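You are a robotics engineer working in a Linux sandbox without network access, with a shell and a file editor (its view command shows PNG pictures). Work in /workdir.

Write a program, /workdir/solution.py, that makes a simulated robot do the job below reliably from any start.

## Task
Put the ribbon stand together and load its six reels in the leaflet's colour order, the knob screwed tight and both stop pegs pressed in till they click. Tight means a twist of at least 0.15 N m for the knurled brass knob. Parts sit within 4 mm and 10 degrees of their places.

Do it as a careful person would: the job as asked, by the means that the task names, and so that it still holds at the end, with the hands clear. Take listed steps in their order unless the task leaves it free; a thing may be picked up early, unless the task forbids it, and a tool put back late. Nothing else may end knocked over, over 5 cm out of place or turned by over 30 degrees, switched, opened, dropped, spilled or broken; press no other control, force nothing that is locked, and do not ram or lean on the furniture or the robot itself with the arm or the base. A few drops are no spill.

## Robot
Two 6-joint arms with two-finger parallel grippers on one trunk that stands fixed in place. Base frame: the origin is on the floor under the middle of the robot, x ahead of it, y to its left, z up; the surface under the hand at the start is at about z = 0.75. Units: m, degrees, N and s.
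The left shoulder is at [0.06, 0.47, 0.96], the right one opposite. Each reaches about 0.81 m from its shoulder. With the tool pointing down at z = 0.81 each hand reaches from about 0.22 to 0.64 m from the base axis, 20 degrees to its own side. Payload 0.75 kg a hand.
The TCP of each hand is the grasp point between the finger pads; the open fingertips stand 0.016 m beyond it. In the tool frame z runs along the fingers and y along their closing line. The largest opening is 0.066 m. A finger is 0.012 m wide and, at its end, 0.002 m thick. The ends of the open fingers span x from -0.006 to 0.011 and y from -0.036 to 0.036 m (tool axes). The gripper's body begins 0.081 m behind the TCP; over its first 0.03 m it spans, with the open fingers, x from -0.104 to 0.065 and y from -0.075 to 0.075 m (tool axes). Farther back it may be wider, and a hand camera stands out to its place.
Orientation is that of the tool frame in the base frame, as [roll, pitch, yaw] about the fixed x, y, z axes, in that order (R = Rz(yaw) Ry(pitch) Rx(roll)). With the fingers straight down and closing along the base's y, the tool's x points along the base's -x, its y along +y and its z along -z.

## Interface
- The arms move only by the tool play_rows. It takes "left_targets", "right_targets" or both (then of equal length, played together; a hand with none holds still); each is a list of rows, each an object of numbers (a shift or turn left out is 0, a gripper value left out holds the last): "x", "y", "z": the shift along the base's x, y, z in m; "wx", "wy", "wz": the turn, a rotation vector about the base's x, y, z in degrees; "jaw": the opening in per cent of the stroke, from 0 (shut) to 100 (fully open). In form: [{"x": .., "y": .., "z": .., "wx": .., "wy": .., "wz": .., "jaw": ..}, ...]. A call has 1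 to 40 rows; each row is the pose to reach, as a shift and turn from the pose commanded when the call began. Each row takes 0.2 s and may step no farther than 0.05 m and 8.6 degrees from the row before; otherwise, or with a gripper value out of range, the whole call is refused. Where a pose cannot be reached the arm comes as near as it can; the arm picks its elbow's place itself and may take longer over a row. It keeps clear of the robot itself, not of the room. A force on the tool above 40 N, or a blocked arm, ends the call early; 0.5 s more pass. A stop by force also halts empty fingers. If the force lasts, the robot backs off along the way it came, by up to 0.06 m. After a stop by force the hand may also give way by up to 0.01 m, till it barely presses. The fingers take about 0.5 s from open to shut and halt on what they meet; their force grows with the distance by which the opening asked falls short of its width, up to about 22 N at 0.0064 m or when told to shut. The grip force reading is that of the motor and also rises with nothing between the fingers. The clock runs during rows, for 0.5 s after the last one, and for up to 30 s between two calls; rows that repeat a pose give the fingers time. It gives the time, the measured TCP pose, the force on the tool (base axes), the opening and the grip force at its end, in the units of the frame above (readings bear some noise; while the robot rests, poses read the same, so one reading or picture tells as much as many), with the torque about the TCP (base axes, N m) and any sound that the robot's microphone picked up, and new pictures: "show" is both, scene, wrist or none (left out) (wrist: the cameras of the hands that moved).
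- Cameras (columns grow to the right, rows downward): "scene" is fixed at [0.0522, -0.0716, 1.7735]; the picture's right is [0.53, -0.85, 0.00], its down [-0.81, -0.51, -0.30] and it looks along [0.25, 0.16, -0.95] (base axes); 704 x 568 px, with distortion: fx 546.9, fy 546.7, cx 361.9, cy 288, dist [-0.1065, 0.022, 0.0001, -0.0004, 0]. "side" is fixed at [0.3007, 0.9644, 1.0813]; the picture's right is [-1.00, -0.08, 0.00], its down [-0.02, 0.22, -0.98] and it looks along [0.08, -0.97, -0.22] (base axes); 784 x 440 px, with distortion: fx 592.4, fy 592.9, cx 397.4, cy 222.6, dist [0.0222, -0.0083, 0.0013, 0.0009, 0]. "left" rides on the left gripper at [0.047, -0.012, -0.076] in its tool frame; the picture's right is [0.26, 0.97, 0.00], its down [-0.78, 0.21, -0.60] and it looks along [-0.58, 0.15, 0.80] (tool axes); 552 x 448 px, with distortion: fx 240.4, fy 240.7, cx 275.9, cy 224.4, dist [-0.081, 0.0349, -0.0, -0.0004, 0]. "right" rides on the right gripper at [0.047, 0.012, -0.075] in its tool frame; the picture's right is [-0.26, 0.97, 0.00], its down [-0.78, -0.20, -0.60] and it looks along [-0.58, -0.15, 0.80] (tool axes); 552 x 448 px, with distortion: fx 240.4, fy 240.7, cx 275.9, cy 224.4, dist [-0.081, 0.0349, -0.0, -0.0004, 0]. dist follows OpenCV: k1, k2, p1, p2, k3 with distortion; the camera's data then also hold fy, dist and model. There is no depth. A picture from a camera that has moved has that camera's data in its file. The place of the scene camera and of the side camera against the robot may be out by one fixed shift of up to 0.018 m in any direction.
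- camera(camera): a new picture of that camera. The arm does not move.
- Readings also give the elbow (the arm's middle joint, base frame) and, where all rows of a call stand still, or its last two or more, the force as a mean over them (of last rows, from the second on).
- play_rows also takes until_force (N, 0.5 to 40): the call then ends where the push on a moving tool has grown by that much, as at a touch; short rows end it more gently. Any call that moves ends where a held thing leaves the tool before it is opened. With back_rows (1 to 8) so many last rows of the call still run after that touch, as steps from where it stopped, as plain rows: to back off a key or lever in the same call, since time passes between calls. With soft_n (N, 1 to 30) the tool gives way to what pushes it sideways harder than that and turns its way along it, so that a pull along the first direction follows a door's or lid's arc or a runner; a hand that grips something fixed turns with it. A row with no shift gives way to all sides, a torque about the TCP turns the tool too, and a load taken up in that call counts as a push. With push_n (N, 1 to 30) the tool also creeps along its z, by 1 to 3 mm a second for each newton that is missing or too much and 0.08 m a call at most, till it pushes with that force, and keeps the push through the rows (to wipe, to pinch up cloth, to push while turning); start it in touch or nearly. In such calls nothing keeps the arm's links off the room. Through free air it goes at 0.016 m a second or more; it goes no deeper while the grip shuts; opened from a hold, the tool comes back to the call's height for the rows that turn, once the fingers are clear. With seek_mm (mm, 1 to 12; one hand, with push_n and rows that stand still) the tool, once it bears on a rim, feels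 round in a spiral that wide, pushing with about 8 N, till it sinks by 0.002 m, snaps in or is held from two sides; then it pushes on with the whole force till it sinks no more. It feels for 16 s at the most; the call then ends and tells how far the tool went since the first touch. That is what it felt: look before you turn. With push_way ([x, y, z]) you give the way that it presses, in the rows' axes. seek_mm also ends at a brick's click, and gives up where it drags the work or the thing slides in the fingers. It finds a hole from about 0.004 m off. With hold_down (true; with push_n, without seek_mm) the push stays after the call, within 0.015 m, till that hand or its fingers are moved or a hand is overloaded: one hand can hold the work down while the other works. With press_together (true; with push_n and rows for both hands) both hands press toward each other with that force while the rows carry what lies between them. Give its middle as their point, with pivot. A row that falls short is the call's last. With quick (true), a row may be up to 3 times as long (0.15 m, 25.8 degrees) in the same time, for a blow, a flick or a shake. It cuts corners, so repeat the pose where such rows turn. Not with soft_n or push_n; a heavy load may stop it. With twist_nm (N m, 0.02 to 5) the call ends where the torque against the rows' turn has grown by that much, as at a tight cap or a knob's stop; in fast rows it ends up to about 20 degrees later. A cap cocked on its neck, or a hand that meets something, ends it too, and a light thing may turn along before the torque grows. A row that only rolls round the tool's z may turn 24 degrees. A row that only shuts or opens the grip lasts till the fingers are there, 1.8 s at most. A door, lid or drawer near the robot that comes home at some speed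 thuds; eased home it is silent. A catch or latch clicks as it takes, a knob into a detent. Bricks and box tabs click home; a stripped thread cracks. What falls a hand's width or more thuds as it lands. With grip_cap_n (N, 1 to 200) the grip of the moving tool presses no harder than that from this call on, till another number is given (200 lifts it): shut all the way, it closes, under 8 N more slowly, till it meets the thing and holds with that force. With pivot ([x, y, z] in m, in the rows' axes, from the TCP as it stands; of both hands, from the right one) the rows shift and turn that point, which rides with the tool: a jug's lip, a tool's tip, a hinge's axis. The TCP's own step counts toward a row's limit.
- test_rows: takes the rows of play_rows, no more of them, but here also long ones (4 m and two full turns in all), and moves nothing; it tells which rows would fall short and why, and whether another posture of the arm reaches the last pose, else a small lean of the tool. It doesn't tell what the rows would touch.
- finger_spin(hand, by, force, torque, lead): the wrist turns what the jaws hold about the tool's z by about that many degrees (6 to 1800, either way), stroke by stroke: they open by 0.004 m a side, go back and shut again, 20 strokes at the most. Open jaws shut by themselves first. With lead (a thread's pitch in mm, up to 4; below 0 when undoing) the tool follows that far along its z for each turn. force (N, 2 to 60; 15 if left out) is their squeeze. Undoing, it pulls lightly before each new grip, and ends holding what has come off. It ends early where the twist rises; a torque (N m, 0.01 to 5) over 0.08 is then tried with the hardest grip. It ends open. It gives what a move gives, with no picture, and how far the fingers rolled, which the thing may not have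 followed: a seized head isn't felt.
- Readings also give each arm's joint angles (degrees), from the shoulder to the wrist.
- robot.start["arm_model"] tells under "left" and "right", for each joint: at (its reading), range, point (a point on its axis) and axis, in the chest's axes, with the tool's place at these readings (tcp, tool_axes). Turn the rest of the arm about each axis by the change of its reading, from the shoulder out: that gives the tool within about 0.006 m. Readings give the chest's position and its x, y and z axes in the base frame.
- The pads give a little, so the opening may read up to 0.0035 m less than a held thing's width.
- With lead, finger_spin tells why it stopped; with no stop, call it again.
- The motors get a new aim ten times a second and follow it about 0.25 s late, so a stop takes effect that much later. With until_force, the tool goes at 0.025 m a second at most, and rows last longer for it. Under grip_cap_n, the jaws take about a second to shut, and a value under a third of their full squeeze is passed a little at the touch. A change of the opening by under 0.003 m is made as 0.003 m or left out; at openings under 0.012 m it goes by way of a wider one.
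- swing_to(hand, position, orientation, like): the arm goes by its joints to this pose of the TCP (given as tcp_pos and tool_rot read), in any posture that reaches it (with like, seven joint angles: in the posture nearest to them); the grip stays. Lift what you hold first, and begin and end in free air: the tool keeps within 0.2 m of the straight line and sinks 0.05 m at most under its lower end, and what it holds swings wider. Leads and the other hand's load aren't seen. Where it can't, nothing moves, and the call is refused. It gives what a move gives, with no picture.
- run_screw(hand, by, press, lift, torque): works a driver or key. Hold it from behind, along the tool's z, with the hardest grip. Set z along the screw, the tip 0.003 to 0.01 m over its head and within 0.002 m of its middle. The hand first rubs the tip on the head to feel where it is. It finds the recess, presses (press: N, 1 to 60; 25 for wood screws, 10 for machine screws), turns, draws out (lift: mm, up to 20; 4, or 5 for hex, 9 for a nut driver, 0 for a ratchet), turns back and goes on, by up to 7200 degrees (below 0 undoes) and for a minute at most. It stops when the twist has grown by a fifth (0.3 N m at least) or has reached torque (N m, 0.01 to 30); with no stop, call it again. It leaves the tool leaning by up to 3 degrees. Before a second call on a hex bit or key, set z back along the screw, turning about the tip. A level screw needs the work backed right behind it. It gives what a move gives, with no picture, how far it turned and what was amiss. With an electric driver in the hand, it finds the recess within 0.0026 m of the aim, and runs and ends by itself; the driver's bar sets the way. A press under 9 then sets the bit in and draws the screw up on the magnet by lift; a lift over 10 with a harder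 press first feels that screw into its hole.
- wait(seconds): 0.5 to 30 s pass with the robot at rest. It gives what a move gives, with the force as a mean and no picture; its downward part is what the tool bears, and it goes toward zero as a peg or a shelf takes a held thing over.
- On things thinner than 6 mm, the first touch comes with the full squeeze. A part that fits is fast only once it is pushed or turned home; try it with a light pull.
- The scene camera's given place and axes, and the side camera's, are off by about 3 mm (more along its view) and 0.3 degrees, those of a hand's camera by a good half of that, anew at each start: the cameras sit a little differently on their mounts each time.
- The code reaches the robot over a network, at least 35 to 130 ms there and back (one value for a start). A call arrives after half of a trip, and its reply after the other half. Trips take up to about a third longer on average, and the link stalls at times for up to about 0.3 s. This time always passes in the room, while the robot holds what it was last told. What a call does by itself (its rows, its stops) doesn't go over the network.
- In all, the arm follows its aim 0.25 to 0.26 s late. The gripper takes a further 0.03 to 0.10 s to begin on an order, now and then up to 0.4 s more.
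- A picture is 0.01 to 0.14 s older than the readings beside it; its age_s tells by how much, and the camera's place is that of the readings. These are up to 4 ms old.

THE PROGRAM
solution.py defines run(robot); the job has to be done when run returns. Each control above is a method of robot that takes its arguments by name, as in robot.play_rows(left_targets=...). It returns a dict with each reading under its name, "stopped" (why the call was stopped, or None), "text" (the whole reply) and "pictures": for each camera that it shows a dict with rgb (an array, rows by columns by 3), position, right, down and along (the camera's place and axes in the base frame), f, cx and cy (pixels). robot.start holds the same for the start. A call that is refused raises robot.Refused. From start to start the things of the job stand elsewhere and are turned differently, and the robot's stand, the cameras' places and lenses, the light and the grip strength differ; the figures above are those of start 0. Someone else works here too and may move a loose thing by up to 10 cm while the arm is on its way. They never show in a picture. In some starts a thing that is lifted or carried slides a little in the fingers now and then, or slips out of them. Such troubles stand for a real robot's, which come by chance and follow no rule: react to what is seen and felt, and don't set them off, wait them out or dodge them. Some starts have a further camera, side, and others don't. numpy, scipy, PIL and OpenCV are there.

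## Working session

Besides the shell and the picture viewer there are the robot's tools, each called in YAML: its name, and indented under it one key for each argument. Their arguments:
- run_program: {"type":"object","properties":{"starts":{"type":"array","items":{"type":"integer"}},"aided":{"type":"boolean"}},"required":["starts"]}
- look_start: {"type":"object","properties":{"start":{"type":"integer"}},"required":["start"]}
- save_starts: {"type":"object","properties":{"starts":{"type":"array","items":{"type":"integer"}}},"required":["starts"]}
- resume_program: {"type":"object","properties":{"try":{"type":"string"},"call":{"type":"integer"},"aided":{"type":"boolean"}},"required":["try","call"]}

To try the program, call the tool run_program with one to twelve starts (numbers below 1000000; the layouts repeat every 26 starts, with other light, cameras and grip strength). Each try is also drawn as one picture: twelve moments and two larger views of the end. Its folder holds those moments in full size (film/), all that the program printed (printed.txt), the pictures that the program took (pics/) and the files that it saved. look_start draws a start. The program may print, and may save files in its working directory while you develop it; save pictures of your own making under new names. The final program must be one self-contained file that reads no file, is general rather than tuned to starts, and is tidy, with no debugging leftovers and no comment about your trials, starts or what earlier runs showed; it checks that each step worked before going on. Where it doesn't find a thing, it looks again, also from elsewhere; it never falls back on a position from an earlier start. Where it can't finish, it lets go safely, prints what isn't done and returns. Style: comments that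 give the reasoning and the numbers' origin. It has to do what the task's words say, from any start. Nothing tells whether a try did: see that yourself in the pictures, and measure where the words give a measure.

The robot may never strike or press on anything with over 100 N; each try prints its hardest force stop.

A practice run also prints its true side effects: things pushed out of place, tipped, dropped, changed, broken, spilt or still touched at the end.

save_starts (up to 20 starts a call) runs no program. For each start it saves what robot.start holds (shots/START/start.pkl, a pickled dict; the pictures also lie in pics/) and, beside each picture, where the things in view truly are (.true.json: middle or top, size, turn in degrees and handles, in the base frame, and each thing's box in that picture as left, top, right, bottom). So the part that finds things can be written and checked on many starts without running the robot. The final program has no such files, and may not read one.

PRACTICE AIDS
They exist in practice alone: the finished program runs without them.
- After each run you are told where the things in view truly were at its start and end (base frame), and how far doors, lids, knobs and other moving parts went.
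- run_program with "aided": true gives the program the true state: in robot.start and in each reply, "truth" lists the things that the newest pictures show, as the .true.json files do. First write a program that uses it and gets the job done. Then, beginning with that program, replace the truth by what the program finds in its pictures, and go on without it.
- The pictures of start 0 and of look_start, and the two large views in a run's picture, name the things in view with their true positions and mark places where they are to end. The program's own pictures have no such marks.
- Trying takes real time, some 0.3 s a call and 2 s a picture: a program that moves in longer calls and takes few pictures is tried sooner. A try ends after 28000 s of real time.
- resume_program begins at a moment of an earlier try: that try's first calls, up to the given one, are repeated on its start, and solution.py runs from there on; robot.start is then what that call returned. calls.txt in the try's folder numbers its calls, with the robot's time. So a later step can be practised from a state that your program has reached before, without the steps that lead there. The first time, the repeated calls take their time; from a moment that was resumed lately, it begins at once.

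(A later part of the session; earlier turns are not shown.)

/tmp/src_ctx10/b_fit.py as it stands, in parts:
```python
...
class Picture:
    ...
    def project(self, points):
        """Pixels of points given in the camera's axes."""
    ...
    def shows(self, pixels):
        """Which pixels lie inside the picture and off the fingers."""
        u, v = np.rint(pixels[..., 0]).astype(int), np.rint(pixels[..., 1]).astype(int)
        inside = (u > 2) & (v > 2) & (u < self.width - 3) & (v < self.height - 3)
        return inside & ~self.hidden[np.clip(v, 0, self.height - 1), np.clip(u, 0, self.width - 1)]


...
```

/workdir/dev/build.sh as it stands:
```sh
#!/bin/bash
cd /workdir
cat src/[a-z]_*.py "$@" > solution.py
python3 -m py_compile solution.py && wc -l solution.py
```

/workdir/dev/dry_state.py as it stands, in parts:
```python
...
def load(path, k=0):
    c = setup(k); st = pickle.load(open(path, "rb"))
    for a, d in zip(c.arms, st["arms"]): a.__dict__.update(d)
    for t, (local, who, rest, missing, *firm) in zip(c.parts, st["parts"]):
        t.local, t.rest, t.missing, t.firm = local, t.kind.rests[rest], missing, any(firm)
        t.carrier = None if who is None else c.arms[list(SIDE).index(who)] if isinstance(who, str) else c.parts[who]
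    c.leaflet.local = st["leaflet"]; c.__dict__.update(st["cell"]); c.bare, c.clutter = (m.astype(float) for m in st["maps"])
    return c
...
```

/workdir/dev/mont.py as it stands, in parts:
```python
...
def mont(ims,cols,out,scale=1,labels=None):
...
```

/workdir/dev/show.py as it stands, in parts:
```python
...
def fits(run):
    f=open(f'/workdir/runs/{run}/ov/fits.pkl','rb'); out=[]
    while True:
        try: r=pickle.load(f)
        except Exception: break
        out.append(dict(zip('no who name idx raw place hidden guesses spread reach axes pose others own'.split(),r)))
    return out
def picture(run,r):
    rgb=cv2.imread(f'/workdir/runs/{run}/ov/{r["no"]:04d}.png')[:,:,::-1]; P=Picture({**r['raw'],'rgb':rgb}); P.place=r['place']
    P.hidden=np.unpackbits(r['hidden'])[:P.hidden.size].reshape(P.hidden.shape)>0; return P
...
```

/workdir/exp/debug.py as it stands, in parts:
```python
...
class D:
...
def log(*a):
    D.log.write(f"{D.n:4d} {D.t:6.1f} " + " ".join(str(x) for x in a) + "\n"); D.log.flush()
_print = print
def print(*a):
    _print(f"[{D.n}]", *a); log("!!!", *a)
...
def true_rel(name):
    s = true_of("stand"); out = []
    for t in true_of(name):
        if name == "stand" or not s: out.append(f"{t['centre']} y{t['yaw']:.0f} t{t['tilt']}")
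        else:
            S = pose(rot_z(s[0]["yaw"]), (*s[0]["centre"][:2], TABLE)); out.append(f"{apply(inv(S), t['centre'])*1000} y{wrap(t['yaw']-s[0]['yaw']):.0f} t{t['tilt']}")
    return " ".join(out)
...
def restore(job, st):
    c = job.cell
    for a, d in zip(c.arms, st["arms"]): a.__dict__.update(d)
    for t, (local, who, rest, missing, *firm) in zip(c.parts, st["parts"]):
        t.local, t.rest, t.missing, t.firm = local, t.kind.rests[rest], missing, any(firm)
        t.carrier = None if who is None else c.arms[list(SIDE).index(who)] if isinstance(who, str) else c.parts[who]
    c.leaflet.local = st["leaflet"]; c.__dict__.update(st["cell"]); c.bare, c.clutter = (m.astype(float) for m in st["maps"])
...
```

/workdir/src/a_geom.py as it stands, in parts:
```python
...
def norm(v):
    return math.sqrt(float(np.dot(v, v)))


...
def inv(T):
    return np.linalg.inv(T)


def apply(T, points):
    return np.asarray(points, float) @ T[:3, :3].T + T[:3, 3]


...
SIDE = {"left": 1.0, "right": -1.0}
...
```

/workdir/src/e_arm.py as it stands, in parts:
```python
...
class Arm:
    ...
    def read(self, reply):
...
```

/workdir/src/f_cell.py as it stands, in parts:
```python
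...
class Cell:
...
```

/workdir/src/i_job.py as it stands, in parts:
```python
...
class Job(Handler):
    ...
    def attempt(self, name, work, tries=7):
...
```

View /workdir/v/a.png

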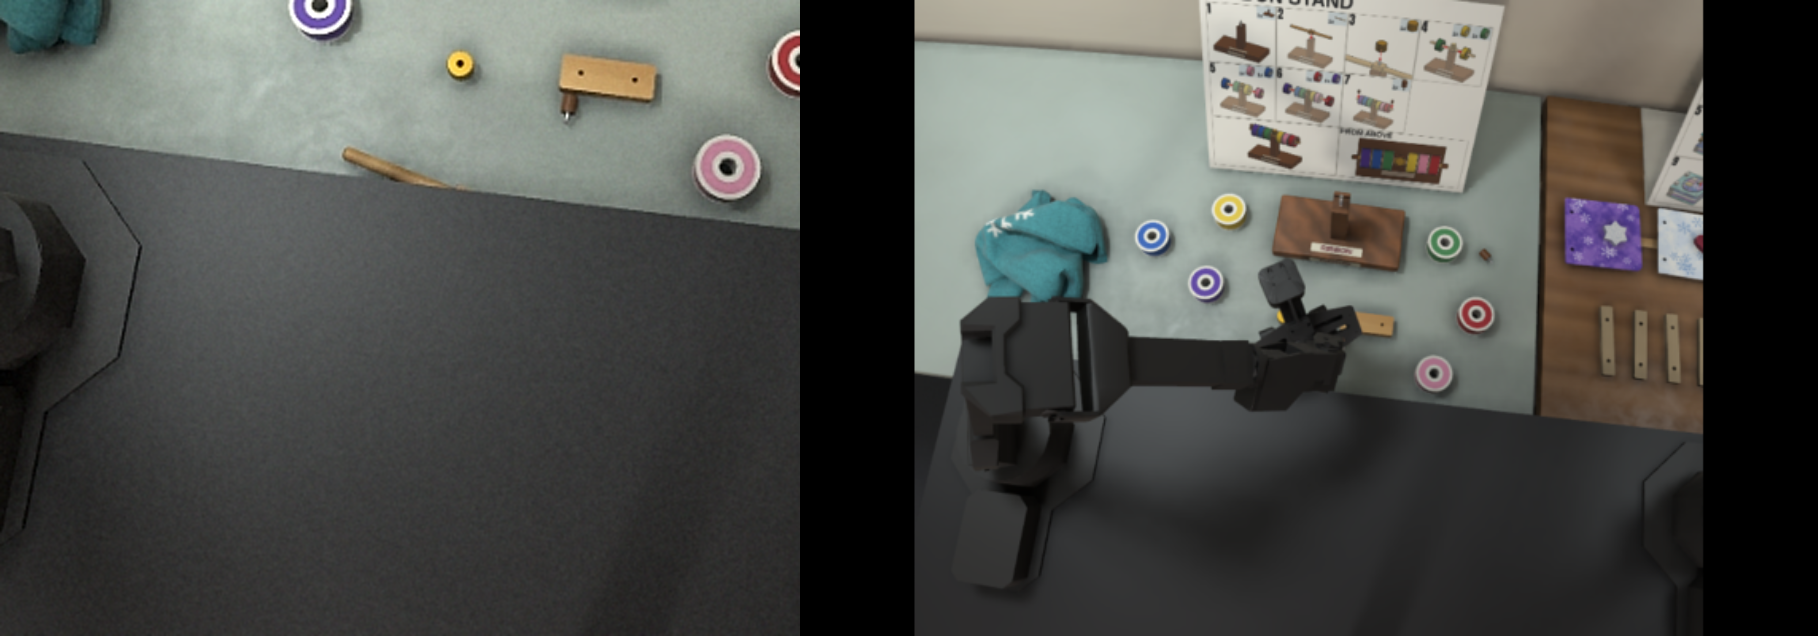

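```bash
cd /workdir; for f in runs/03[0-9]*/log.txt runs/04[0-5]*/log.txt; do grep -H -B12 -i "left the tool\|leaves the tool\|slipped\|has left" $f | grep -i "PICK\|left the\|leaves\|slipped\|has left\|PUT" | tail -3 | cut -c1-210; done 2>/dev/null | head -70; python3 - <<'EOF'
import json,glob
xs=[]
for k in range(26):
    for f in glob.glob(f'/workdir/shots/{k}/pics/*scene*.true.json'):
        d=json.load(open(f)); d=d if isinstance(d,list) else d.get('things',d)
        b=[t for t in d if t['name']=='cross bar']; n=[t for t in d if 'knob' in t['name']]
        if b: xs.append((k,b[0]['centre'][:2],b[0]['yaw'],n[0]['centre'][:2] if n else None))
print(xs)
EOF
```

```text
runs/031_start13/log.txt: 520  676.9   >> swing_to ['stopped (left hand): the held thing left the tool; the commanded pose is now the measured one']
runs/031_start13/log.txt: 520  676.9 !!! knob: the left arm was stopped: stopped (left hand): the held thing left the tool; the commanded pose is now the measured one
runs/031_start13/log.txt: 582  744.4   >> play_rows ['stopped in row 1 (left hand): the held thing left the tool; the commanded pose is now the measured one']
runs/031_start24/log.txt: 328  452.0   >> play_rows ['stopped in row 2 (left hand): the held thing left the tool; the commanded pose is now the measured one']
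runs/031_start24/log.txt: 347  468.6   >> play_rows ['stopped in row 2 (left hand): the held thing left the tool; the commanded pose is now the measured one']
runs/031_start24/log.txt: 371  489.3   >> play_rows ['stopped in row 1 (left hand): the held thing left the tool; the commanded pose is now the measured one']
runs/032_start0/log.txt: 676 1013.1   >> play_rows ['stopped in row 7 (right hand): the held thing left the tool; the commanded pose is now the measured one']
runs/032_start0/log.txt: 743 1123.5   >> play_rows ['heard: thud', 'stopped in row 6 (right hand): the held thing left the tool; the commanded pose is now the measured one']
runs/035_start36/log.txt-  95  199.2 PUT knob [290.  125.  758.5] 105
runs/035_start36/log.txt:  96  203.2   >> play_rows ['stopped in row 15 (right hand): the held thing left the tool; the commanded pose is now the measured one']
runs/035_start36/log.txt:  97  204.1 !!! knob: the right arm was stopped: stopped in row 15 (right hand): the held thing left the tool; the commanded pose is now the measured one
runs/038_start2/log.txt- 681  928.8 PICK stop peg right tilt 20 cost 5.1 at [ 594.3 -469.2  756.8] final True
runs/038_start2/log.txt: 696  954.2   >> play_rows ['stopped in row 21 (right hand): the held thing left the tool; the commanded pose is now the measured one']
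runs/038_start2/log.txt: 697  955.0 !!! second stop peg: the right arm was stopped: stopped in row 21 (right hand): the held thing left the tool; the commanded pose is now the measured one
runs/043_start61/log.txt- 209  365.6 PUT knob [265.   50.  758.5] 105
runs/043_start61/log.txt: 210  368.1   >> play_rows ['heard: thud', 'stopped in row 7 (right hand): the held thing left the tool; the commanded pose is now the measured one']
runs/043_start61/log.txt: 211  368.9 !!! knob: the right arm was stopped: stopped in row 7 (right hand): the held thing left the tool; the commanded pose is now the measured one
runs/043_start64/log.txt- 187  331.5 PICK knob left tilt 0 cost 0.1 at [291.6   0.1 758.5] final True
runs/043_start64/log.txt: 199  349.1   >> play_rows ['stopped in row 6 (left hand): the held thing left the tool; the commanded pose is now the measured one']
runs/043_start64/log.txt: 200  350.0 !!! knob: the left arm was stopped: stopped in row 6 (left hand): the held thing left the tool; the commanded pose is now the measured one
runs/045_start57/log.txt- 112  210.3 PICK knob left tilt 0 cost 0.1 at [302.5 221.1 758.4] final True
runs/045_start57/log.txt: 126  229.6   >> play_rows ['stopped in row 5 (left hand): the held thing left the tool; the commanded pose is now the measured one']
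runs/045_start57/log.txt: 127  230.4 !!! knob: the left arm was stopped: stopped in row 5 (left hand): the held thing left the tool; the commanded pose is now the measured one
runs/045_start76/log.txt-  49  142.4 PICK cross bar left tilt 0 cost 0.6 at [262.9   1.4 757.9] final True
runs/045_start76/log.txt:  61  161.5   >> play_rows ['stopped in row 8 (left hand): the held thing left the tool; the commanded pose is now the measured one']
runs/045_start76/log.txt:  62  162.3 !!! cross bar: the left arm was stopped: stopped in row 8 (left hand): the held thing left the tool; the commanded pose is now the measured one
[(0, [0.269, 0.06], -83.0, [0.338, -0.075]), (1, [0.365, 0.001], -96.0, [0.53, -0.11]), (2, [0.304, 0.112], -87.0, [0.53, 0.193]), (3, [0.222, -0.07], -103.0, [0.353, -0.15]), (4, [0.255, 0.045], -80.0, [0.557, 0.18]), (5, [0.23, 0.006], 79.0, [0.3, 0.222]), (6, [0.363, 0.124], -100.0, [0.376, -0.095]), (7, [0.299, 0.047], 95.0, [0.405, -0.197]), (8, [0.227, 0.115], 76.0, [0.32, 0.103]), (9, [0.271, -0.101], -89.0, [0.556, -0.109]), (10, [0.337, 0.23], 101.0, [0.53, 0.036]), (11, [0.255, -0.046], -98.0, [0.362, 0.166]), (12, [0.297, 0.112], -82.0, [0.299, -0.239]), (13, [0.271, 0.085], 108.0, [0.417, -0.076]), (14, [0.23, 0.034], -104.0, [0.253, 0.41]), (15, [0.277, -0.025], -102.0, [0.452, 0.121]), (16, [0.241, 0.062], -89.0, [0.421, 0.191]), (17, [0.41, 0.001], 89.0, [0.458, 0.241]), (18, [0.3, -0.049], 75.0, [0.384, -0.029]), (19, [0.55, 0.325], 98.0, [0.283, 0.131]), (20, [0.28, -0.056], 104.0, [0.391, -0.183]), (21, [0.297, 0.144], -97.0, [0.39, 0.222]), (22, [0.285, -0.05], 101.0, [0.422, 0.143]), (23, [0.216, 0.118], -101.0, [0.406, -0.067]), (24, [0.264, 0.002], -93.0, [0.413, 0.062]), (25, [0.237, 0.151], -84.0, [0.398, 0.243])]
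```

```bash
cd /workdir; for s in 83 86 91 101; do echo == $s; grep -h "cross bar" runs/046_start$s/printed.txt; grep "fit watch cross bar" runs/046_start$s/log.txt | cut -c1-70; done
```

```text
== 83
cross bar h 0.14 tilt -1: went 20 z 0.758 t 180
cross bar h 0.15 tilt 3: went 38 z 0.758 t 180
  33  111.1     fit watch cross bar pic 33 share 0.99 n 211 off [ 1.1 
  37  114.9     fit watch cross bar pic 37 share 0.97 n 212 off [-0.5 
  54  144.5     fit watch cross bar pic 54 share 0.94 n 172 off [ 0.8 
  60  149.8     fit watch cross bar pic 60 share 0.96 n 177 off [0.1 0
== 86
cross bar h 0.13 tilt -0: went 57 z 0.76 t 90
  33  109.6     fit watch cross bar pic 33 share 0.93 n 196 off [0.8 0
  39  114.9     fit watch cross bar pic 39 share 0.98 n 210 off [0.2 0
== 91
cross bar h 0.13 tilt -1: went 2 z 0.758 t 0
cross bar h 0.15 tilt 2: went 4 z 0.758 t 0
cross bar h 0.14 tilt -0: went 4 z 0.758 t 0
  33  111.6     fit watch cross bar pic 33 share 0.99 n 210 off [ 0.4 
  39  117.3     fit watch cross bar pic 39 share 0.98 n 208 off [0.  0
  56  146.3     fit watch cross bar pic 56 share 1.00 n 210 off [ 0.4 
  62  151.9     fit watch cross bar pic 62 share 0.98 n 210 off [0.1 0
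  78  179.9     fit watch cross bar pic 78 share 0.99 n 209 off [ 0.5 
  82  183.7     fit watch cross bar pic 82 share 0.98 n 207 off [-0.5 
== 101
cross bar h 0.10 tilt -4: went 26 z 0.758 t 180
  33  108.6     fit watch cross bar pic 33 share 0.93 n 170 off [0.3 0
  39  113.5     fit watch cross bar pic 39 share 0.96 n 176 off [0.5 0
```

```bash
cd /workdir; python3 -c "
import cv2,numpy as np
a=cv2.imread('runs/046_start83/ov/0033.png'); b=cv2.imread('runs/046_start83/ov/0054.png')
cv2.imwrite('v/a.png',cv2.resize(np.hstack([a,b]),None,fx=1.5,fy=1.5,interpolation=cv2.INTER_CUBIC))"
```

```text
(no output)
```

View /workdir/v/a.png

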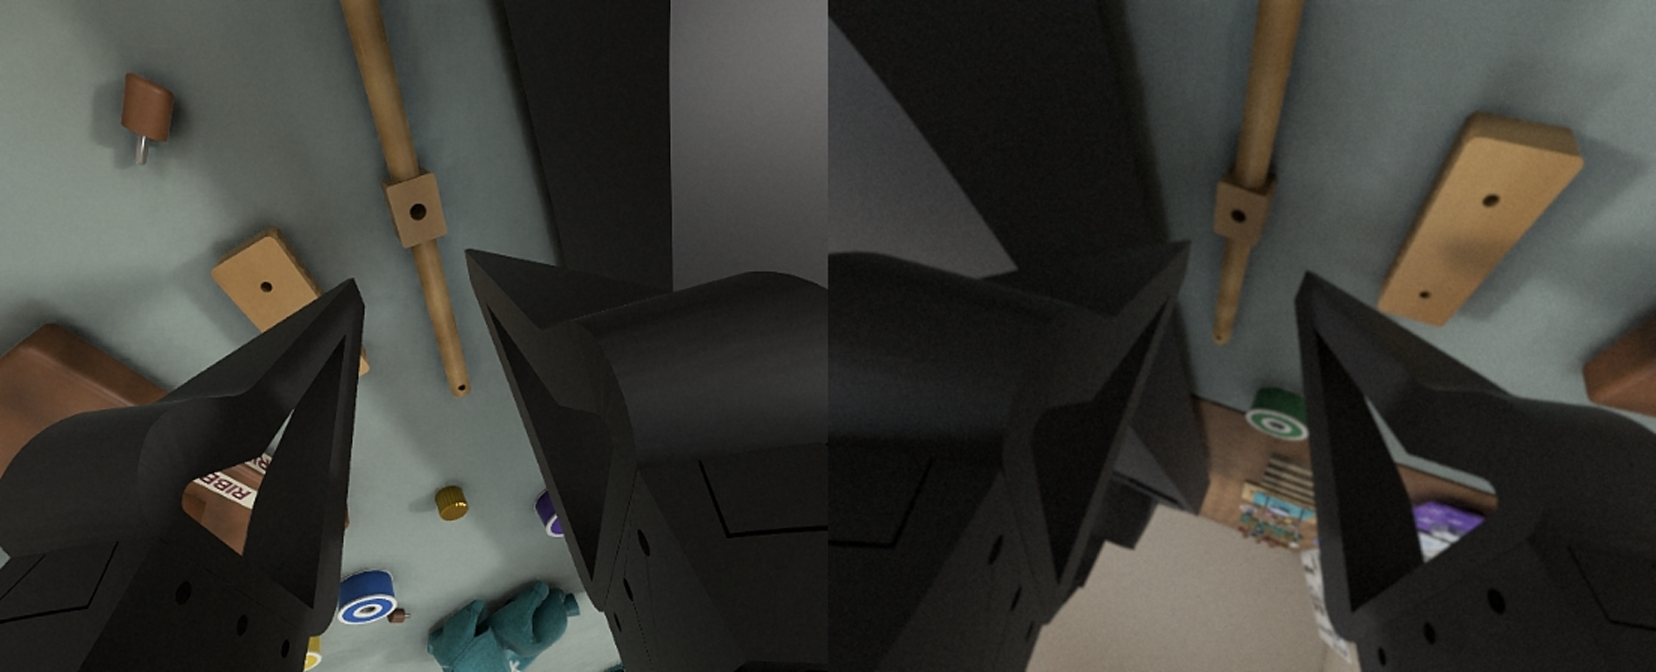

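```bash
cd /workdir; sed -n 28,56p runs/046_start83/log.txt | cut -c1-120; cat > exp/k4.py <<'EOF'

def resumed(robot, path):
    os.makedirs("ov", exist_ok=True); D.log = open("log.txt", "w"); D.fits = open("ov/fits.pkl", "wb")
    st = pickle.load(open(path, "rb"))
    robot.start = robot.wait(seconds=0.5); robot.start["pictures"] = {h: robot.camera(camera=h)["pictures"][h] for h in SIDE}
    job = Job(Cell(robot)); keep = [(a.q, a.aim, a.width) for a in job.cell.arms]; restore(job, st)
    for a, k in zip(job.cell.arms, keep): a.q, a.aim, a.width = k
    return job
def run(robot):
    path, which = open("/workdir/v/which.txt").read().split()
    job = resumed(robot, path); cell = job.cell
    for p in cell.parts: p.missing = True
    steps = job.steps(); steps = [steps[int(k)] for k in which.split(",")]
    try:
        while steps:
            job.attempt(steps[0].name, partial(job.do, steps)); steps.pop(0)
    except Exception:
        log(traceback.format_exc()); _print(traceback.format_exc()[-600:])
    D.truth = robot.camera(camera="scene")["truth"]
    _print("calls", D.n, true_rel("cross bar"), true_rel("knob"), true_rel("stop peg"))
EOF
dev/build.sh exp/debug.py exp/k4.py; echo /workdir/runs/046_start83/ov/state_0261.pkl 0,1,8,9 > v/which.txt; sed -n 44,54p runs/046_start83/calls.txt
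```

```text
  28   68.9     find purple reel True [218.7 310.5 761.9] 0 pic 3
  28   68.9     find blue reel True [422.4 296.3 761.9] 0 pic 3
  28   68.9     find green reel True [ 260.3 -181.9  761.9] 0 pic 3
  28   68.9     find yellow reel True [531.  336.1 761.9] 0 pic 3
  28   68.9     find pink reel True [ 404.2 -125.6  762. ] 0 pic 3
  28   68.9     find red reel True [493.7 -99.  761.9] 0 pic 3
  28   68.9     find cross bar True [231.8   5.4 757.7] 0 pic 3
  28   68.9     find spare block True [301.8  24.  757.6] 0 pic 3
  28   68.9     find knob True [303.9 222.1 758.4] 0 pic 3
  28   68.9     find stop peg True [297.7 -68.4 756.5] 0 pic 3
  28   68.9     find stop peg True [432.4 379.9 756.5] 0 pic 3
  28   68.9 survey []
  28   68.9     find stand True [425.6  75.4 748.7] 0 pic 3
  28   68.9     find purple reel True [218.6 310.6 762. ] 0 pic 3
  28   68.9     find blue reel True [422.9 296.4 761.9] 0 pic 3
  28   68.9     find green reel True [ 260.5 -183.4  761.9] 0 pic 3
  28   68.9     find yellow reel True [531.8 336.3 761.9] 0 pic 3
  28   68.9     find pink reel True [ 404.8 -126.8  762. ] 0 pic 3
  28   68.9     find red reel True [ 494.7 -100.1  761.9] 0 pic 3
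  28   68.9     find cross bar True [231.8   4.7 758.1] 0 pic 3
  28   68.9     find spare block True [302.1  23.2 757.6] 0 pic 3
  28   68.9     find knob True [304.1 221.8 758.4] 0 pic 3
  28   68.9     find stop peg True [297.9 -69.5 756.5] 0 pic 3
  28   68.9     find stop peg True [432.9 380.3 756.5] 0 pic 3
  28   68.9 survey []
  28   68.9 calibrated [array([ 0.1, -0.6,  0.1, -0. , -0.2,  0.5]), array([ 0.5,  0.4, -0.6, -2.3,  0.4,  0.7])] [array
  29  103.5   travel right 1 miss [-0.1  1.1 -2.6] q [-19.6 -14.9 100.3  -0.4  84.9   0.4]
  30  103.5 survey []
  30  103.5 PICK cross bar right tilt 14 cost 0.6 at [231.8   4.7 758.1] final False
2686 solution.py
44 124.0 s play_rows
45 125.5 s play_rows
46 126.9 s play_rows
47 129.5 s wait
48 134.3 s play_rows
49 136.3 s play_rows
50 136.4 s camera
51 136.6 s camera
52 142.8 s play_rows
53 144.5 s play_rows
54 144.6 s camera
```

resume_program:
  try: "046_start83"
  call: 51
  aided: true

```text
start 83: the program ran to its end; ended at 785 s after 498 calls; force stops 0; side effects: none; picture: runs/048_start83/film.png
truly, at the start (base frame, m): ribbon stand base middle [0.423, 0.076, 0.82], turned -82.0 degrees; cross bar middle [0.23, 0.006, 0.758], turned 79.0 degrees; purple ribbon reel middle [0.218, 0.31, 0.762], turned 2.0 degrees; blue ribbon reel middle [0.421, 0.296, 0.762], turned 177.0 degrees; green ribbon reel middle [0.259, -0.181, 0.762], turned -71.0 degrees; yellow ribbon reel middle [0.53, 0.335, 0.762], turned -85.0 degrees; pink ribbon reel middle [0.402, -0.125, 0.762], turned -93.0 degrees; red ribbon reel middle [0.492, -0.099, 0.762], turned -2.0 degrees; knurled brass knob middle [0.3, 0.222, 0.758], turned 114.0 degrees; stop peg middle [0.428, 0.384, 0.756], turned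 -58.0 degrees; stop peg middle [0.3, -0.065, 0.756], turned -143.0 degrees; peg block middle [0.3, 0.025, 0.758], turned -90.0 degrees; ribbon stand leaflet middle [0.652, 0.024, 0.883], turned -91.0 degrees; spacer strip middle [0.32, -0.35, 0.754], turned -88.0 degrees; teal t-shirt middle [0.363, 0.552, 0.772], its own corners (two of the hem, then the upper outer ends) [[0.311, 0.545, 0.755], [0.33, 0.553, 0.752], [0.4, 0.495, 0.751], [0.278, 0.63, 0.751]], the middle of its top edge [0.41, 0.596, 0.752], 23% lying open; spacer strip middle [0.32, -0.403, 0.754], turned -91.0 degrees
truly, at the end (base frame, m): ribbon stand base middle [0.428, 0.075, 0.82], turned -84.0 degrees; cross bar middle [0.429, 0.075, 0.873], turned 97.0 degrees; purple ribbon reel middle [0.218, 0.31, 0.762], turned 2.0 degrees; blue ribbon reel middle [0.421, 0.296, 0.762], turned 177.0 degrees; green ribbon reel middle [0.259, -0.181, 0.762], turned -71.0 degrees; yellow ribbon reel middle [0.53, 0.335, 0.762], turned -85.0 degrees; pink ribbon reel middle [0.402, -0.125, 0.762], turned -93.0 degrees; red ribbon reel middle [0.492, -0.099, 0.762], turned -2.0 degrees; knurled brass knob middle [0.428, 0.075, 0.889], turned 96.0 degrees; stop peg middle [0.416, 0.178, 0.881], turned 112.0 degrees; stop peg middle [0.3, -0.065, 0.756], turned -143.0 degrees; peg block middle [0.3, 0.025, 0.758], turned -90.0 degrees; ribbon stand leaflet middle [0.652, 0.024, 0.883], turned -91.0 degrees; album back board middle [0.32, -0.65, 0.788], turned -90.0 degrees; spacer strip middle [0.32, -0.509, 0.754], turned -92.0 degrees; spacer strip middle [0.32, -0.456, 0.754], turned -89.0 degrees
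[333] first stop peg: the stop peg does not click
[357] first stop peg: the stop peg does not click
[387] first stop peg: the stop peg does not click
[413] first stop peg: the stop peg does not click
[436] first stop peg: the stop peg does not click
[462] first stop peg: the stop peg does not click
[494] first stop peg: the stop peg does not click
Traceback (most recent call last):
  File "solution.py", line 2682, in run
    job.attempt(steps[0].name, partial(job.do, steps)); steps.pop(0)
    ~~~~~~~~~~~^^^^^^^^^^^^^^^^^^^^^^^^^^^^^^^^^^^^^^^
  File "solution.py", line 2473, in attempt
    raise Trouble(f"gave up at: {name}")
<run_path>.Trouble: gave up at: first stop peg

calls 494 [  0.1   1.  123. ] y-179 t180 [ -0.   0. 139.] y-180 t0 [-103.7   -1.2  131. ] y-164 t6 [ 125.9 -141.9    6. ] y-59 t90
```

```bash
cd /workdir; grep -n "sight stop peg\|felt\|pressed\|home\|snap" runs/048_start83/log.txt | sed -n 30,75p | cut -c1-150; grep "fit .*cross bar\|fit sight" runs/048_start83/log.txt | cut -c1-100 | head -12; grep "sight stop peg" runs/045_start57/log.txt | cut -c1-40
```

```text
211: 324  588.7   felt True [-104.2    1.5   18. ] F [ 0.1 -1.6  4.2] 
212: 325  589.5   pressed 8 [-104.3    1.6   17.8] F [0.7 0.  9.2] tq -0.12 w 0.0 0
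213: 326  590.4   pressed 11 [-104.6    1.7   17.5] F [-1.  -0.6 12.6] tq 0.17 w 0.0 0
214: 327  591.2   pressed 14 [-104.7    1.6   17.5] F [ 2.5 -0.5 16.5] tq -0.09 w 0.0 0
215: 328  592.1   pressed 17 [-104.8    1.6   17.5] F [ 1.4 -0.1 19.8] tq -0.05 w 0.0 0
216: 329  592.9   pressed 20 [-104.9    1.5   17.4] F [-0.4  0.4 22.3] tq 0.11 w 0.0 0
217: 330  593.8   pressed 23 [-105.6    2.1   17.3] F [-0.1 -0.9 23.7] tq 0.17 w 0.0 0
218: 331  594.6   pressed 26 [-105.7    2.1   17.2] F [ 0.7 -0.2 27. ] tq -0.04 w 0.0 0
219: 332  595.5   home False 
227: 347  616.4   felt True [-104.3    1.4   18.2] F [ 1.5 -2.4  4.7] 
228: 348  617.3   pressed 8 [-104.8    0.8   17.5] F [ 0.4 -0.1 10.6] tq 0.07 w 0.0 0
229: 349  618.1   pressed 8 [-104.9    0.8   17.5] F [ 0.5 -0.8 10.1] tq 0.02 w 0.0 0
230: 350  618.9   pressed 11 [-105.1    1.    17.4] F [ 2.8 -1.6 13. ] tq 0.19 w 0.0 0
231: 351  619.8   pressed 14 [-105.1    1.1   17.5] F [ 2.  -0.4 14.5] tq -0.05 w 0.0 0
232: 352  620.6   pressed 17 [-105.3    1.3   17.4] F [ 4.  -0.7 18.8] tq -0.22 w 0.0 0
233: 353  621.5   pressed 20 [-105.4    1.2   17.4] F [ 1.4 -1.7 21.4] tq 0.09 w 0.0 0
234: 354  622.3   pressed 23 [-105.6    1.1   17.3] F [ 1.9 -1.1 24.8] tq -0.02 w 0.0 0
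235: 355  623.1   pressed 26 [-105.6    1.1   17.2] F [ 3.4 -1.9 28.1] tq -0.03 w 0.0 0
236: 356  624.0   home False 
244: 378  651.4   felt True [-103.9    2.6   17.9] F [ 2.1 -1.7  7.2] 
245: 379  652.2   pressed 8 [-104.2    3.    17.6] F [ 4.6 -0.4  9.9] tq -0.23 w 0.0 0
246: 380  653.1   pressed 11 [-104.2    2.9   17.6] F [ 2.8 -0.9 13. ] tq 0.05 w 0.0 0
247: 381  653.9   pressed 14 [-104.3    2.8   17.5] F [ 1.9 -0.7 15.5] tq -0.06 w 0.0 0
248: 382  654.8   pressed 17 [-104.5    3.1   17.4] F [ 4.6 -0.6 18.7] tq -0.19 w 0.0 0
249: 383  655.6   pressed 20 [-104.6    3.    17.3] F [ 1.7 -0.4 22.8] tq 0.07 w 0.0 0
250: 384  656.5   pressed 23 [-104.7    2.9   17.2] F [ 4.6 -0.8 24.9] tq -0.14 w 0.0 0
251: 385  657.3   pressed 26 [-105.4    3.2   17.1] F [ 4.2 -0.6 28.4] tq -0.09 w 0.0 0
252: 386  658.2   home False 
260: 404  681.7   felt True [-104.1    2.5   18.1] F [ 1.2 -1.6  5.4] 
261: 405  682.6   pressed 8 [-104.3    2.3   17.8] F [ 1.3  0.6 10.4] tq 0.03 w 0.0 0
262: 406  683.4   pressed 11 [-104.4    2.2   17.7] F [ 0.3 -0.9 13.3] tq 0.03 w 0.0 0
263: 407  684.3   pressed 14 [-104.5    2.2   17.6] F [ 3.5 -0.6 16. ] tq -0.2 w 0.0 0
264: 408  685.1   pressed 17 [-104.7    2.4   17.5] F [ 6.  -0.1 17.7] tq -0.23 w 0.0 0
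265: 409  686.0   pressed 20 [-104.9    2.5   17.5] F [-0.6 -0.9 22.1] tq 0.08 w 0.0 0
266: 410  686.8   pressed 23 [-105.     2.6   17.3] F [ 3.3 -0.4 24.8] tq -0.15 w 0.0 0
267: 411  687.6   pressed 26 [-105.1    2.7   17.3] F [ 4.3 -0.7 27.7] tq -0.22 w 0.0 0
268: 412  688.5   home False 
276: 427  709.6   felt True [-104.4    0.8   18. ] F [ 1.6 -0.4  5.7] 
277: 428  710.4   pressed 8 [-104.4    0.1   17.9] F [2.8 0.8 9.1] tq -0.2 w 0.0 0
278: 429  711.3   pressed 11 [-104.5    0.5   17.8] F [ 2.5 -1.4 12.8] tq 0.08 w 0.0 0
279: 430  712.1   pressed 14 [-104.6    0.4   17.7] F [ 0.6 -1.6 15.4] tq -0.09 w 0.0 0
280: 431  713.0   pressed 17 [-104.9    0.7   17.6] F [ 4.9 -0.8 19.1] tq -0.23 w 0.0 0
281: 432  713.8   pressed 20 [-105.     0.8   17.6] F [ 2.  -0.9 21.2] tq 0.09 w 0.0 0
282: 433  714.6   pressed 23 [-105.2    0.8   17.4] F [ 4.9 -0.7 24.5] tq -0.21 w 0.0 0
283: 434  715.5   pressed 26 [-105.8    1.2   17.3] F [ 3.4 -1.5 27.9] tq -0.15 w 0.0 0
284: 435  716.4   home False 
   4  152.4     fit watch cross bar pic 4 share 0.96 n 174 off [ 0.7  3.7 -0.4] [ 0.1 -0.3  0.1]
   8  156.1     fit watch cross bar pic 8 share 0.94 n 173 off [0.2 0.3 1.2] [ 0.3 -0.4 -0. ]
  14  163.5     fit measure_hold cross bar pic 14 share 0.90 n 125 off [0.8 1.1 3.4] [ 0.7 10.9 -4.7
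  17  171.5     fit measure_hold cross bar pic 17 share 0.96 n 136 off [ 1.4 -0.1 -1.3] [-1.3  1.5  
  26  188.1     fit watch cross bar pic 26 share 0.99 n 200 off [ 1.  -0.7  3.6] [-0.7 -0.9 -0.1]
  30  191.7     fit watch cross bar pic 30 share 0.99 n 197 off [-0.8  0.1  1.7] [-0.3 -0.4  0.1]
  36  198.8     fit measure_hold cross bar pic 36 share 0.98 n 163 off [ 1.1 -0.1 -0.1] [-0.4 -0.5 -
  38  203.8     fit measure_hold cross bar pic 38 share 0.90 n 143 off [-0.5  1.5  1.8] [0.5 0.2 0. 
  40  205.8     fit measure_hold cross bar pic 40 share 0.92 n 145 off [ 0.1 -0.4 -0.5] [-0.2  0.1  
  42  208.1     fit measure_hold cross bar pic 42 share 0.93 n 147 off [-0.1  0.4  0.4] [ 0.2 -0.1 -
  70  233.9     fit measure_hold cross bar pic 70 share 0.94 n 137 off [-1.   2.8  4. ] [ 3.7 -0.2  
 254  506.1     fit seen_on_stand cross bar pic 254 share 0.84 n 117 off [ 1.4 -0.2  2.8] [-0.  -0. 
 643  964.8   sight stop peg [-123.     
 647  968.0   sight stop peg [-104.3   -
 693 1025.6   sight stop peg [124.7  -5.
 697 1028.8   sight stop peg [104.8   0.
```

```bash
cd /workdir; grep "sight stop peg" runs/048_start83/log.txt | cut -c1-40; sed -n 185,210p runs/048_start83/log.txt | cut -c1-130; cat > dev/holes.py <<'EOF'
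from show import *
def crop(run,no,pt,half=0.012,size=300,F=None):
    r=[r for r in (F or fits(run)) if r['no']==no][0]; P=picture(run,r); c=apply(inv(P.place),pt(r)); px=P.project(c[None])[0]; h=half*P.f/norm(c)
    M=np.array([[2*h/size,0,px[0]-h],[0,2*h/size,px[1]-h]])
    return cv2.warpAffine(P.rgb.astype(np.uint8)[:,:,::-1],M,(size,size),flags=cv2.INTER_CUBIC|cv2.WARP_INVERSE_MAP)
if __name__=='__main__':
    ims=[];tags=[]
    for run in sys.argv[1:]:
        F=fits(run)
        for r in F:
            if r['name']=='cross bar' and r['who'] in('watch','seen_on_stand') and len(ims)<40:
                P=picture(run,r)
                for x,z in ((-.104,.006),(0,.008),(.104,.006)):
                    px=P.project(apply(inv(P.place)@r['pose'],(x,0,z))[None]); 
                    if P.shows(px)[0] and apply(inv(P.place)@r['pose'],(x,0,z))[2]>0.03: ims.append(crop(run,r['no'],lambda r:apply(r['pose'],(x,0,z)),F=[r],size=200)); tags.append(f"{run[:3]}:{r['no']} {x}")
    mont(ims,8,'/workdir/v/a.png',1.0,tags)
EOF
cd dev; python3 holes.py 046_start83 048_start83 045_start57
```

```text
 272  540.5   sight stop peg [-122.8   -
 276  543.9   sight stop peg [-103.4   -
 269  532.0   held stop peg 0.0115 [-0.1  0.3 -1.3] [0.  0.2 0. ]
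 271  540.5   travel left 2 miss [-1.5 -0.8 -0.9] q [ 12.2  21.8 120.1  89.2  63.9  41.6]
 272  540.5     fit measure_hold stop peg pic 272 share 0.91 n 35 off [0.1 0.5 0.7] [-0. -0. -0.]
 272  540.5     fit watch stand pic 272 share 0.92 n 226 off [0.1 1.  0. ] [ 0.6 -0.3  0.3]
 272  540.5   sight stop peg [-122.8   -0.6  161.1] z[ 0.5  0.1 57.3] x[-57.3   0.2   0.5] TRUE [-123.3   -0.4  156. ] y-174 t0 [ 
 275  543.9   settle True 3 [-0.1 -0.1 -0.8] 0.3 q [ 15.1  23.5 118.9  92.2  62.1  40.6]
 276  543.9     fit measure_hold stop peg pic 276 share 0.80 n 29 off [0.  0.5 0.5] [-0. -0. -0.]
 276  543.9     fit watch stand pic 276 share 0.90 n 256 off [ 0.7  0.8 -0.1] [ 0.1 -0.3  0.2]
 276  543.9   sight stop peg [-103.4   -0.2  154.5] z[ 0.2 -0.  57.3] x[-57.3   0.2   0.2] TRUE [-104.2    0.3  149. ] y-174 t0 [ 
 278  546.1   settle True 2 [-0.1  0.2  0. ] 0.4 q [ 14.5  23.  119.9  92.3  62.1  39.9]
 283  550.4   felt True [-108.9    0.3    0.1] F [-8.4  2.3  5.9] 
 292  558.9   settle True 8 [ 0.2  0.1 -0.3] 0.3 q [ 15.2  24.1 119.6  93.4  61.7  39.1]
 295  561.4   felt False [-104.    -0.1   -4.4] F [-7.1  0.1  3.6] 
 296  562.3   pressed 8 [-104.4   -0.7   -7.4] F [ 4.3 -4.2  5.5] tq -0.13 w 11.5 0
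 297  563.1   pressed 8 [-105.1   -1.4  -11.1] F [ 2.9 -2.5  4. ] tq -0.03 w 11.5 0
 298  564.0   pressed 8 [-105.2   -1.3  -11.3] F [ 3.  -1.8  8.9] tq -0.12 w 11.5 0
 299  564.8   pressed 11 [-105.2   -1.3  -11.4] F [-0.8 -1.5 12.5] tq 0.03 w 11.5 0
 300  565.6   pressed 14 [-105.2   -1.2  -11.5] F [ 2.5 -0.8 16.6] tq -0.17 w 11.5 0
 301  566.5   pressed 17 [-105.3   -1.2  -11.5] F [ 3.1 -0.9 18.1] tq -0.21 w 11.5 0
 302  567.3   pressed 20 [-106.6   -1.4  -18.3] F [ 9.1 -3.8 13.6] tq -0.05 w 12.3 0
 303  568.2   home False 
 304  568.2     fit start_peg stop peg pic 304 share 0.89 n 24 off [ 0.1 -0.2  4.8] [-0. -0. -0.]
 305  569.9   jaw (0.028,) 0.0276
 307  574.1   travel left 1 miss [ 0.4 -0.2 -2. ] q [ 16.5  16.4 116.8  80.6  56.4  55.3]
 308  574.1     fit watch stand pic 308 share 0.93 n 207 off [ 2.7  0.1 -1.8] [ 0.2 -0.4  1.3]
 319  584.4   settle False 11 [-0.  -0.3 -0.3] 0.2 q [ 16.8  18.2 119.   85.2  54.5  50.1]
```

View /workdir/v/a.png

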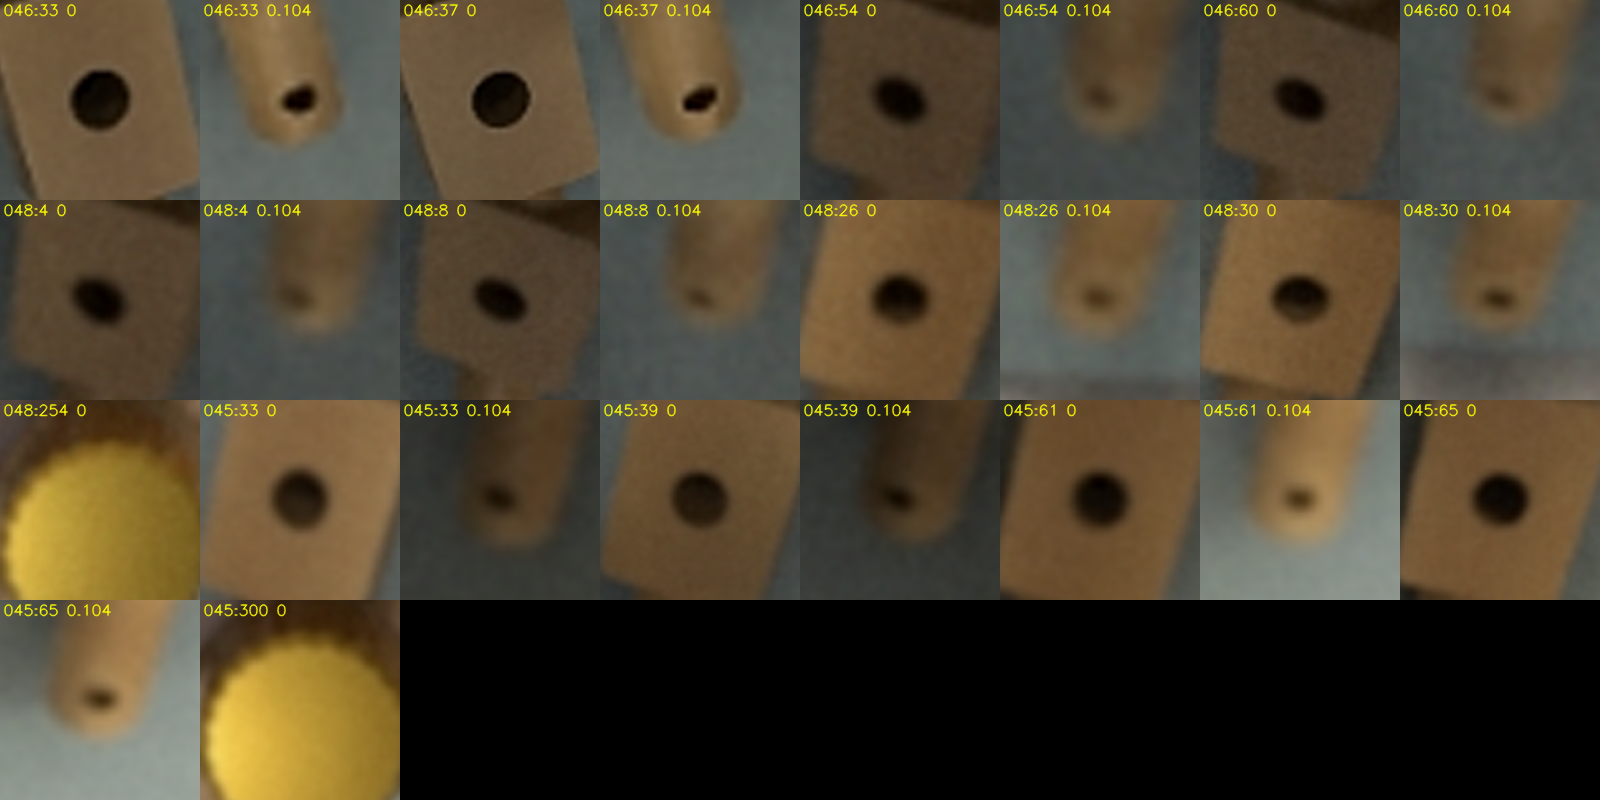

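```bash
cd /workdir; python3 -c "
import cv2,numpy as np
L=[cv2.imread(f) for f in ('runs/048_start83/ov/0272.png','runs/048_start83/ov/0276.png','runs/045_start57/ov/0643.png','runs/045_start72/ov/%s'%sorted(__import__('os').listdir('runs/045_start72/ov'))[-16])]
L=[cv2.resize(a[40:260,170:400],None,fx=3.3,fy=3.3,interpolation=cv2.INTER_CUBIC) for a in L]
cv2.imwrite('v/a.png',np.vstack([np.hstack(L[:2]),np.hstack(L[2:])]))"
```

```text
(no output)
```

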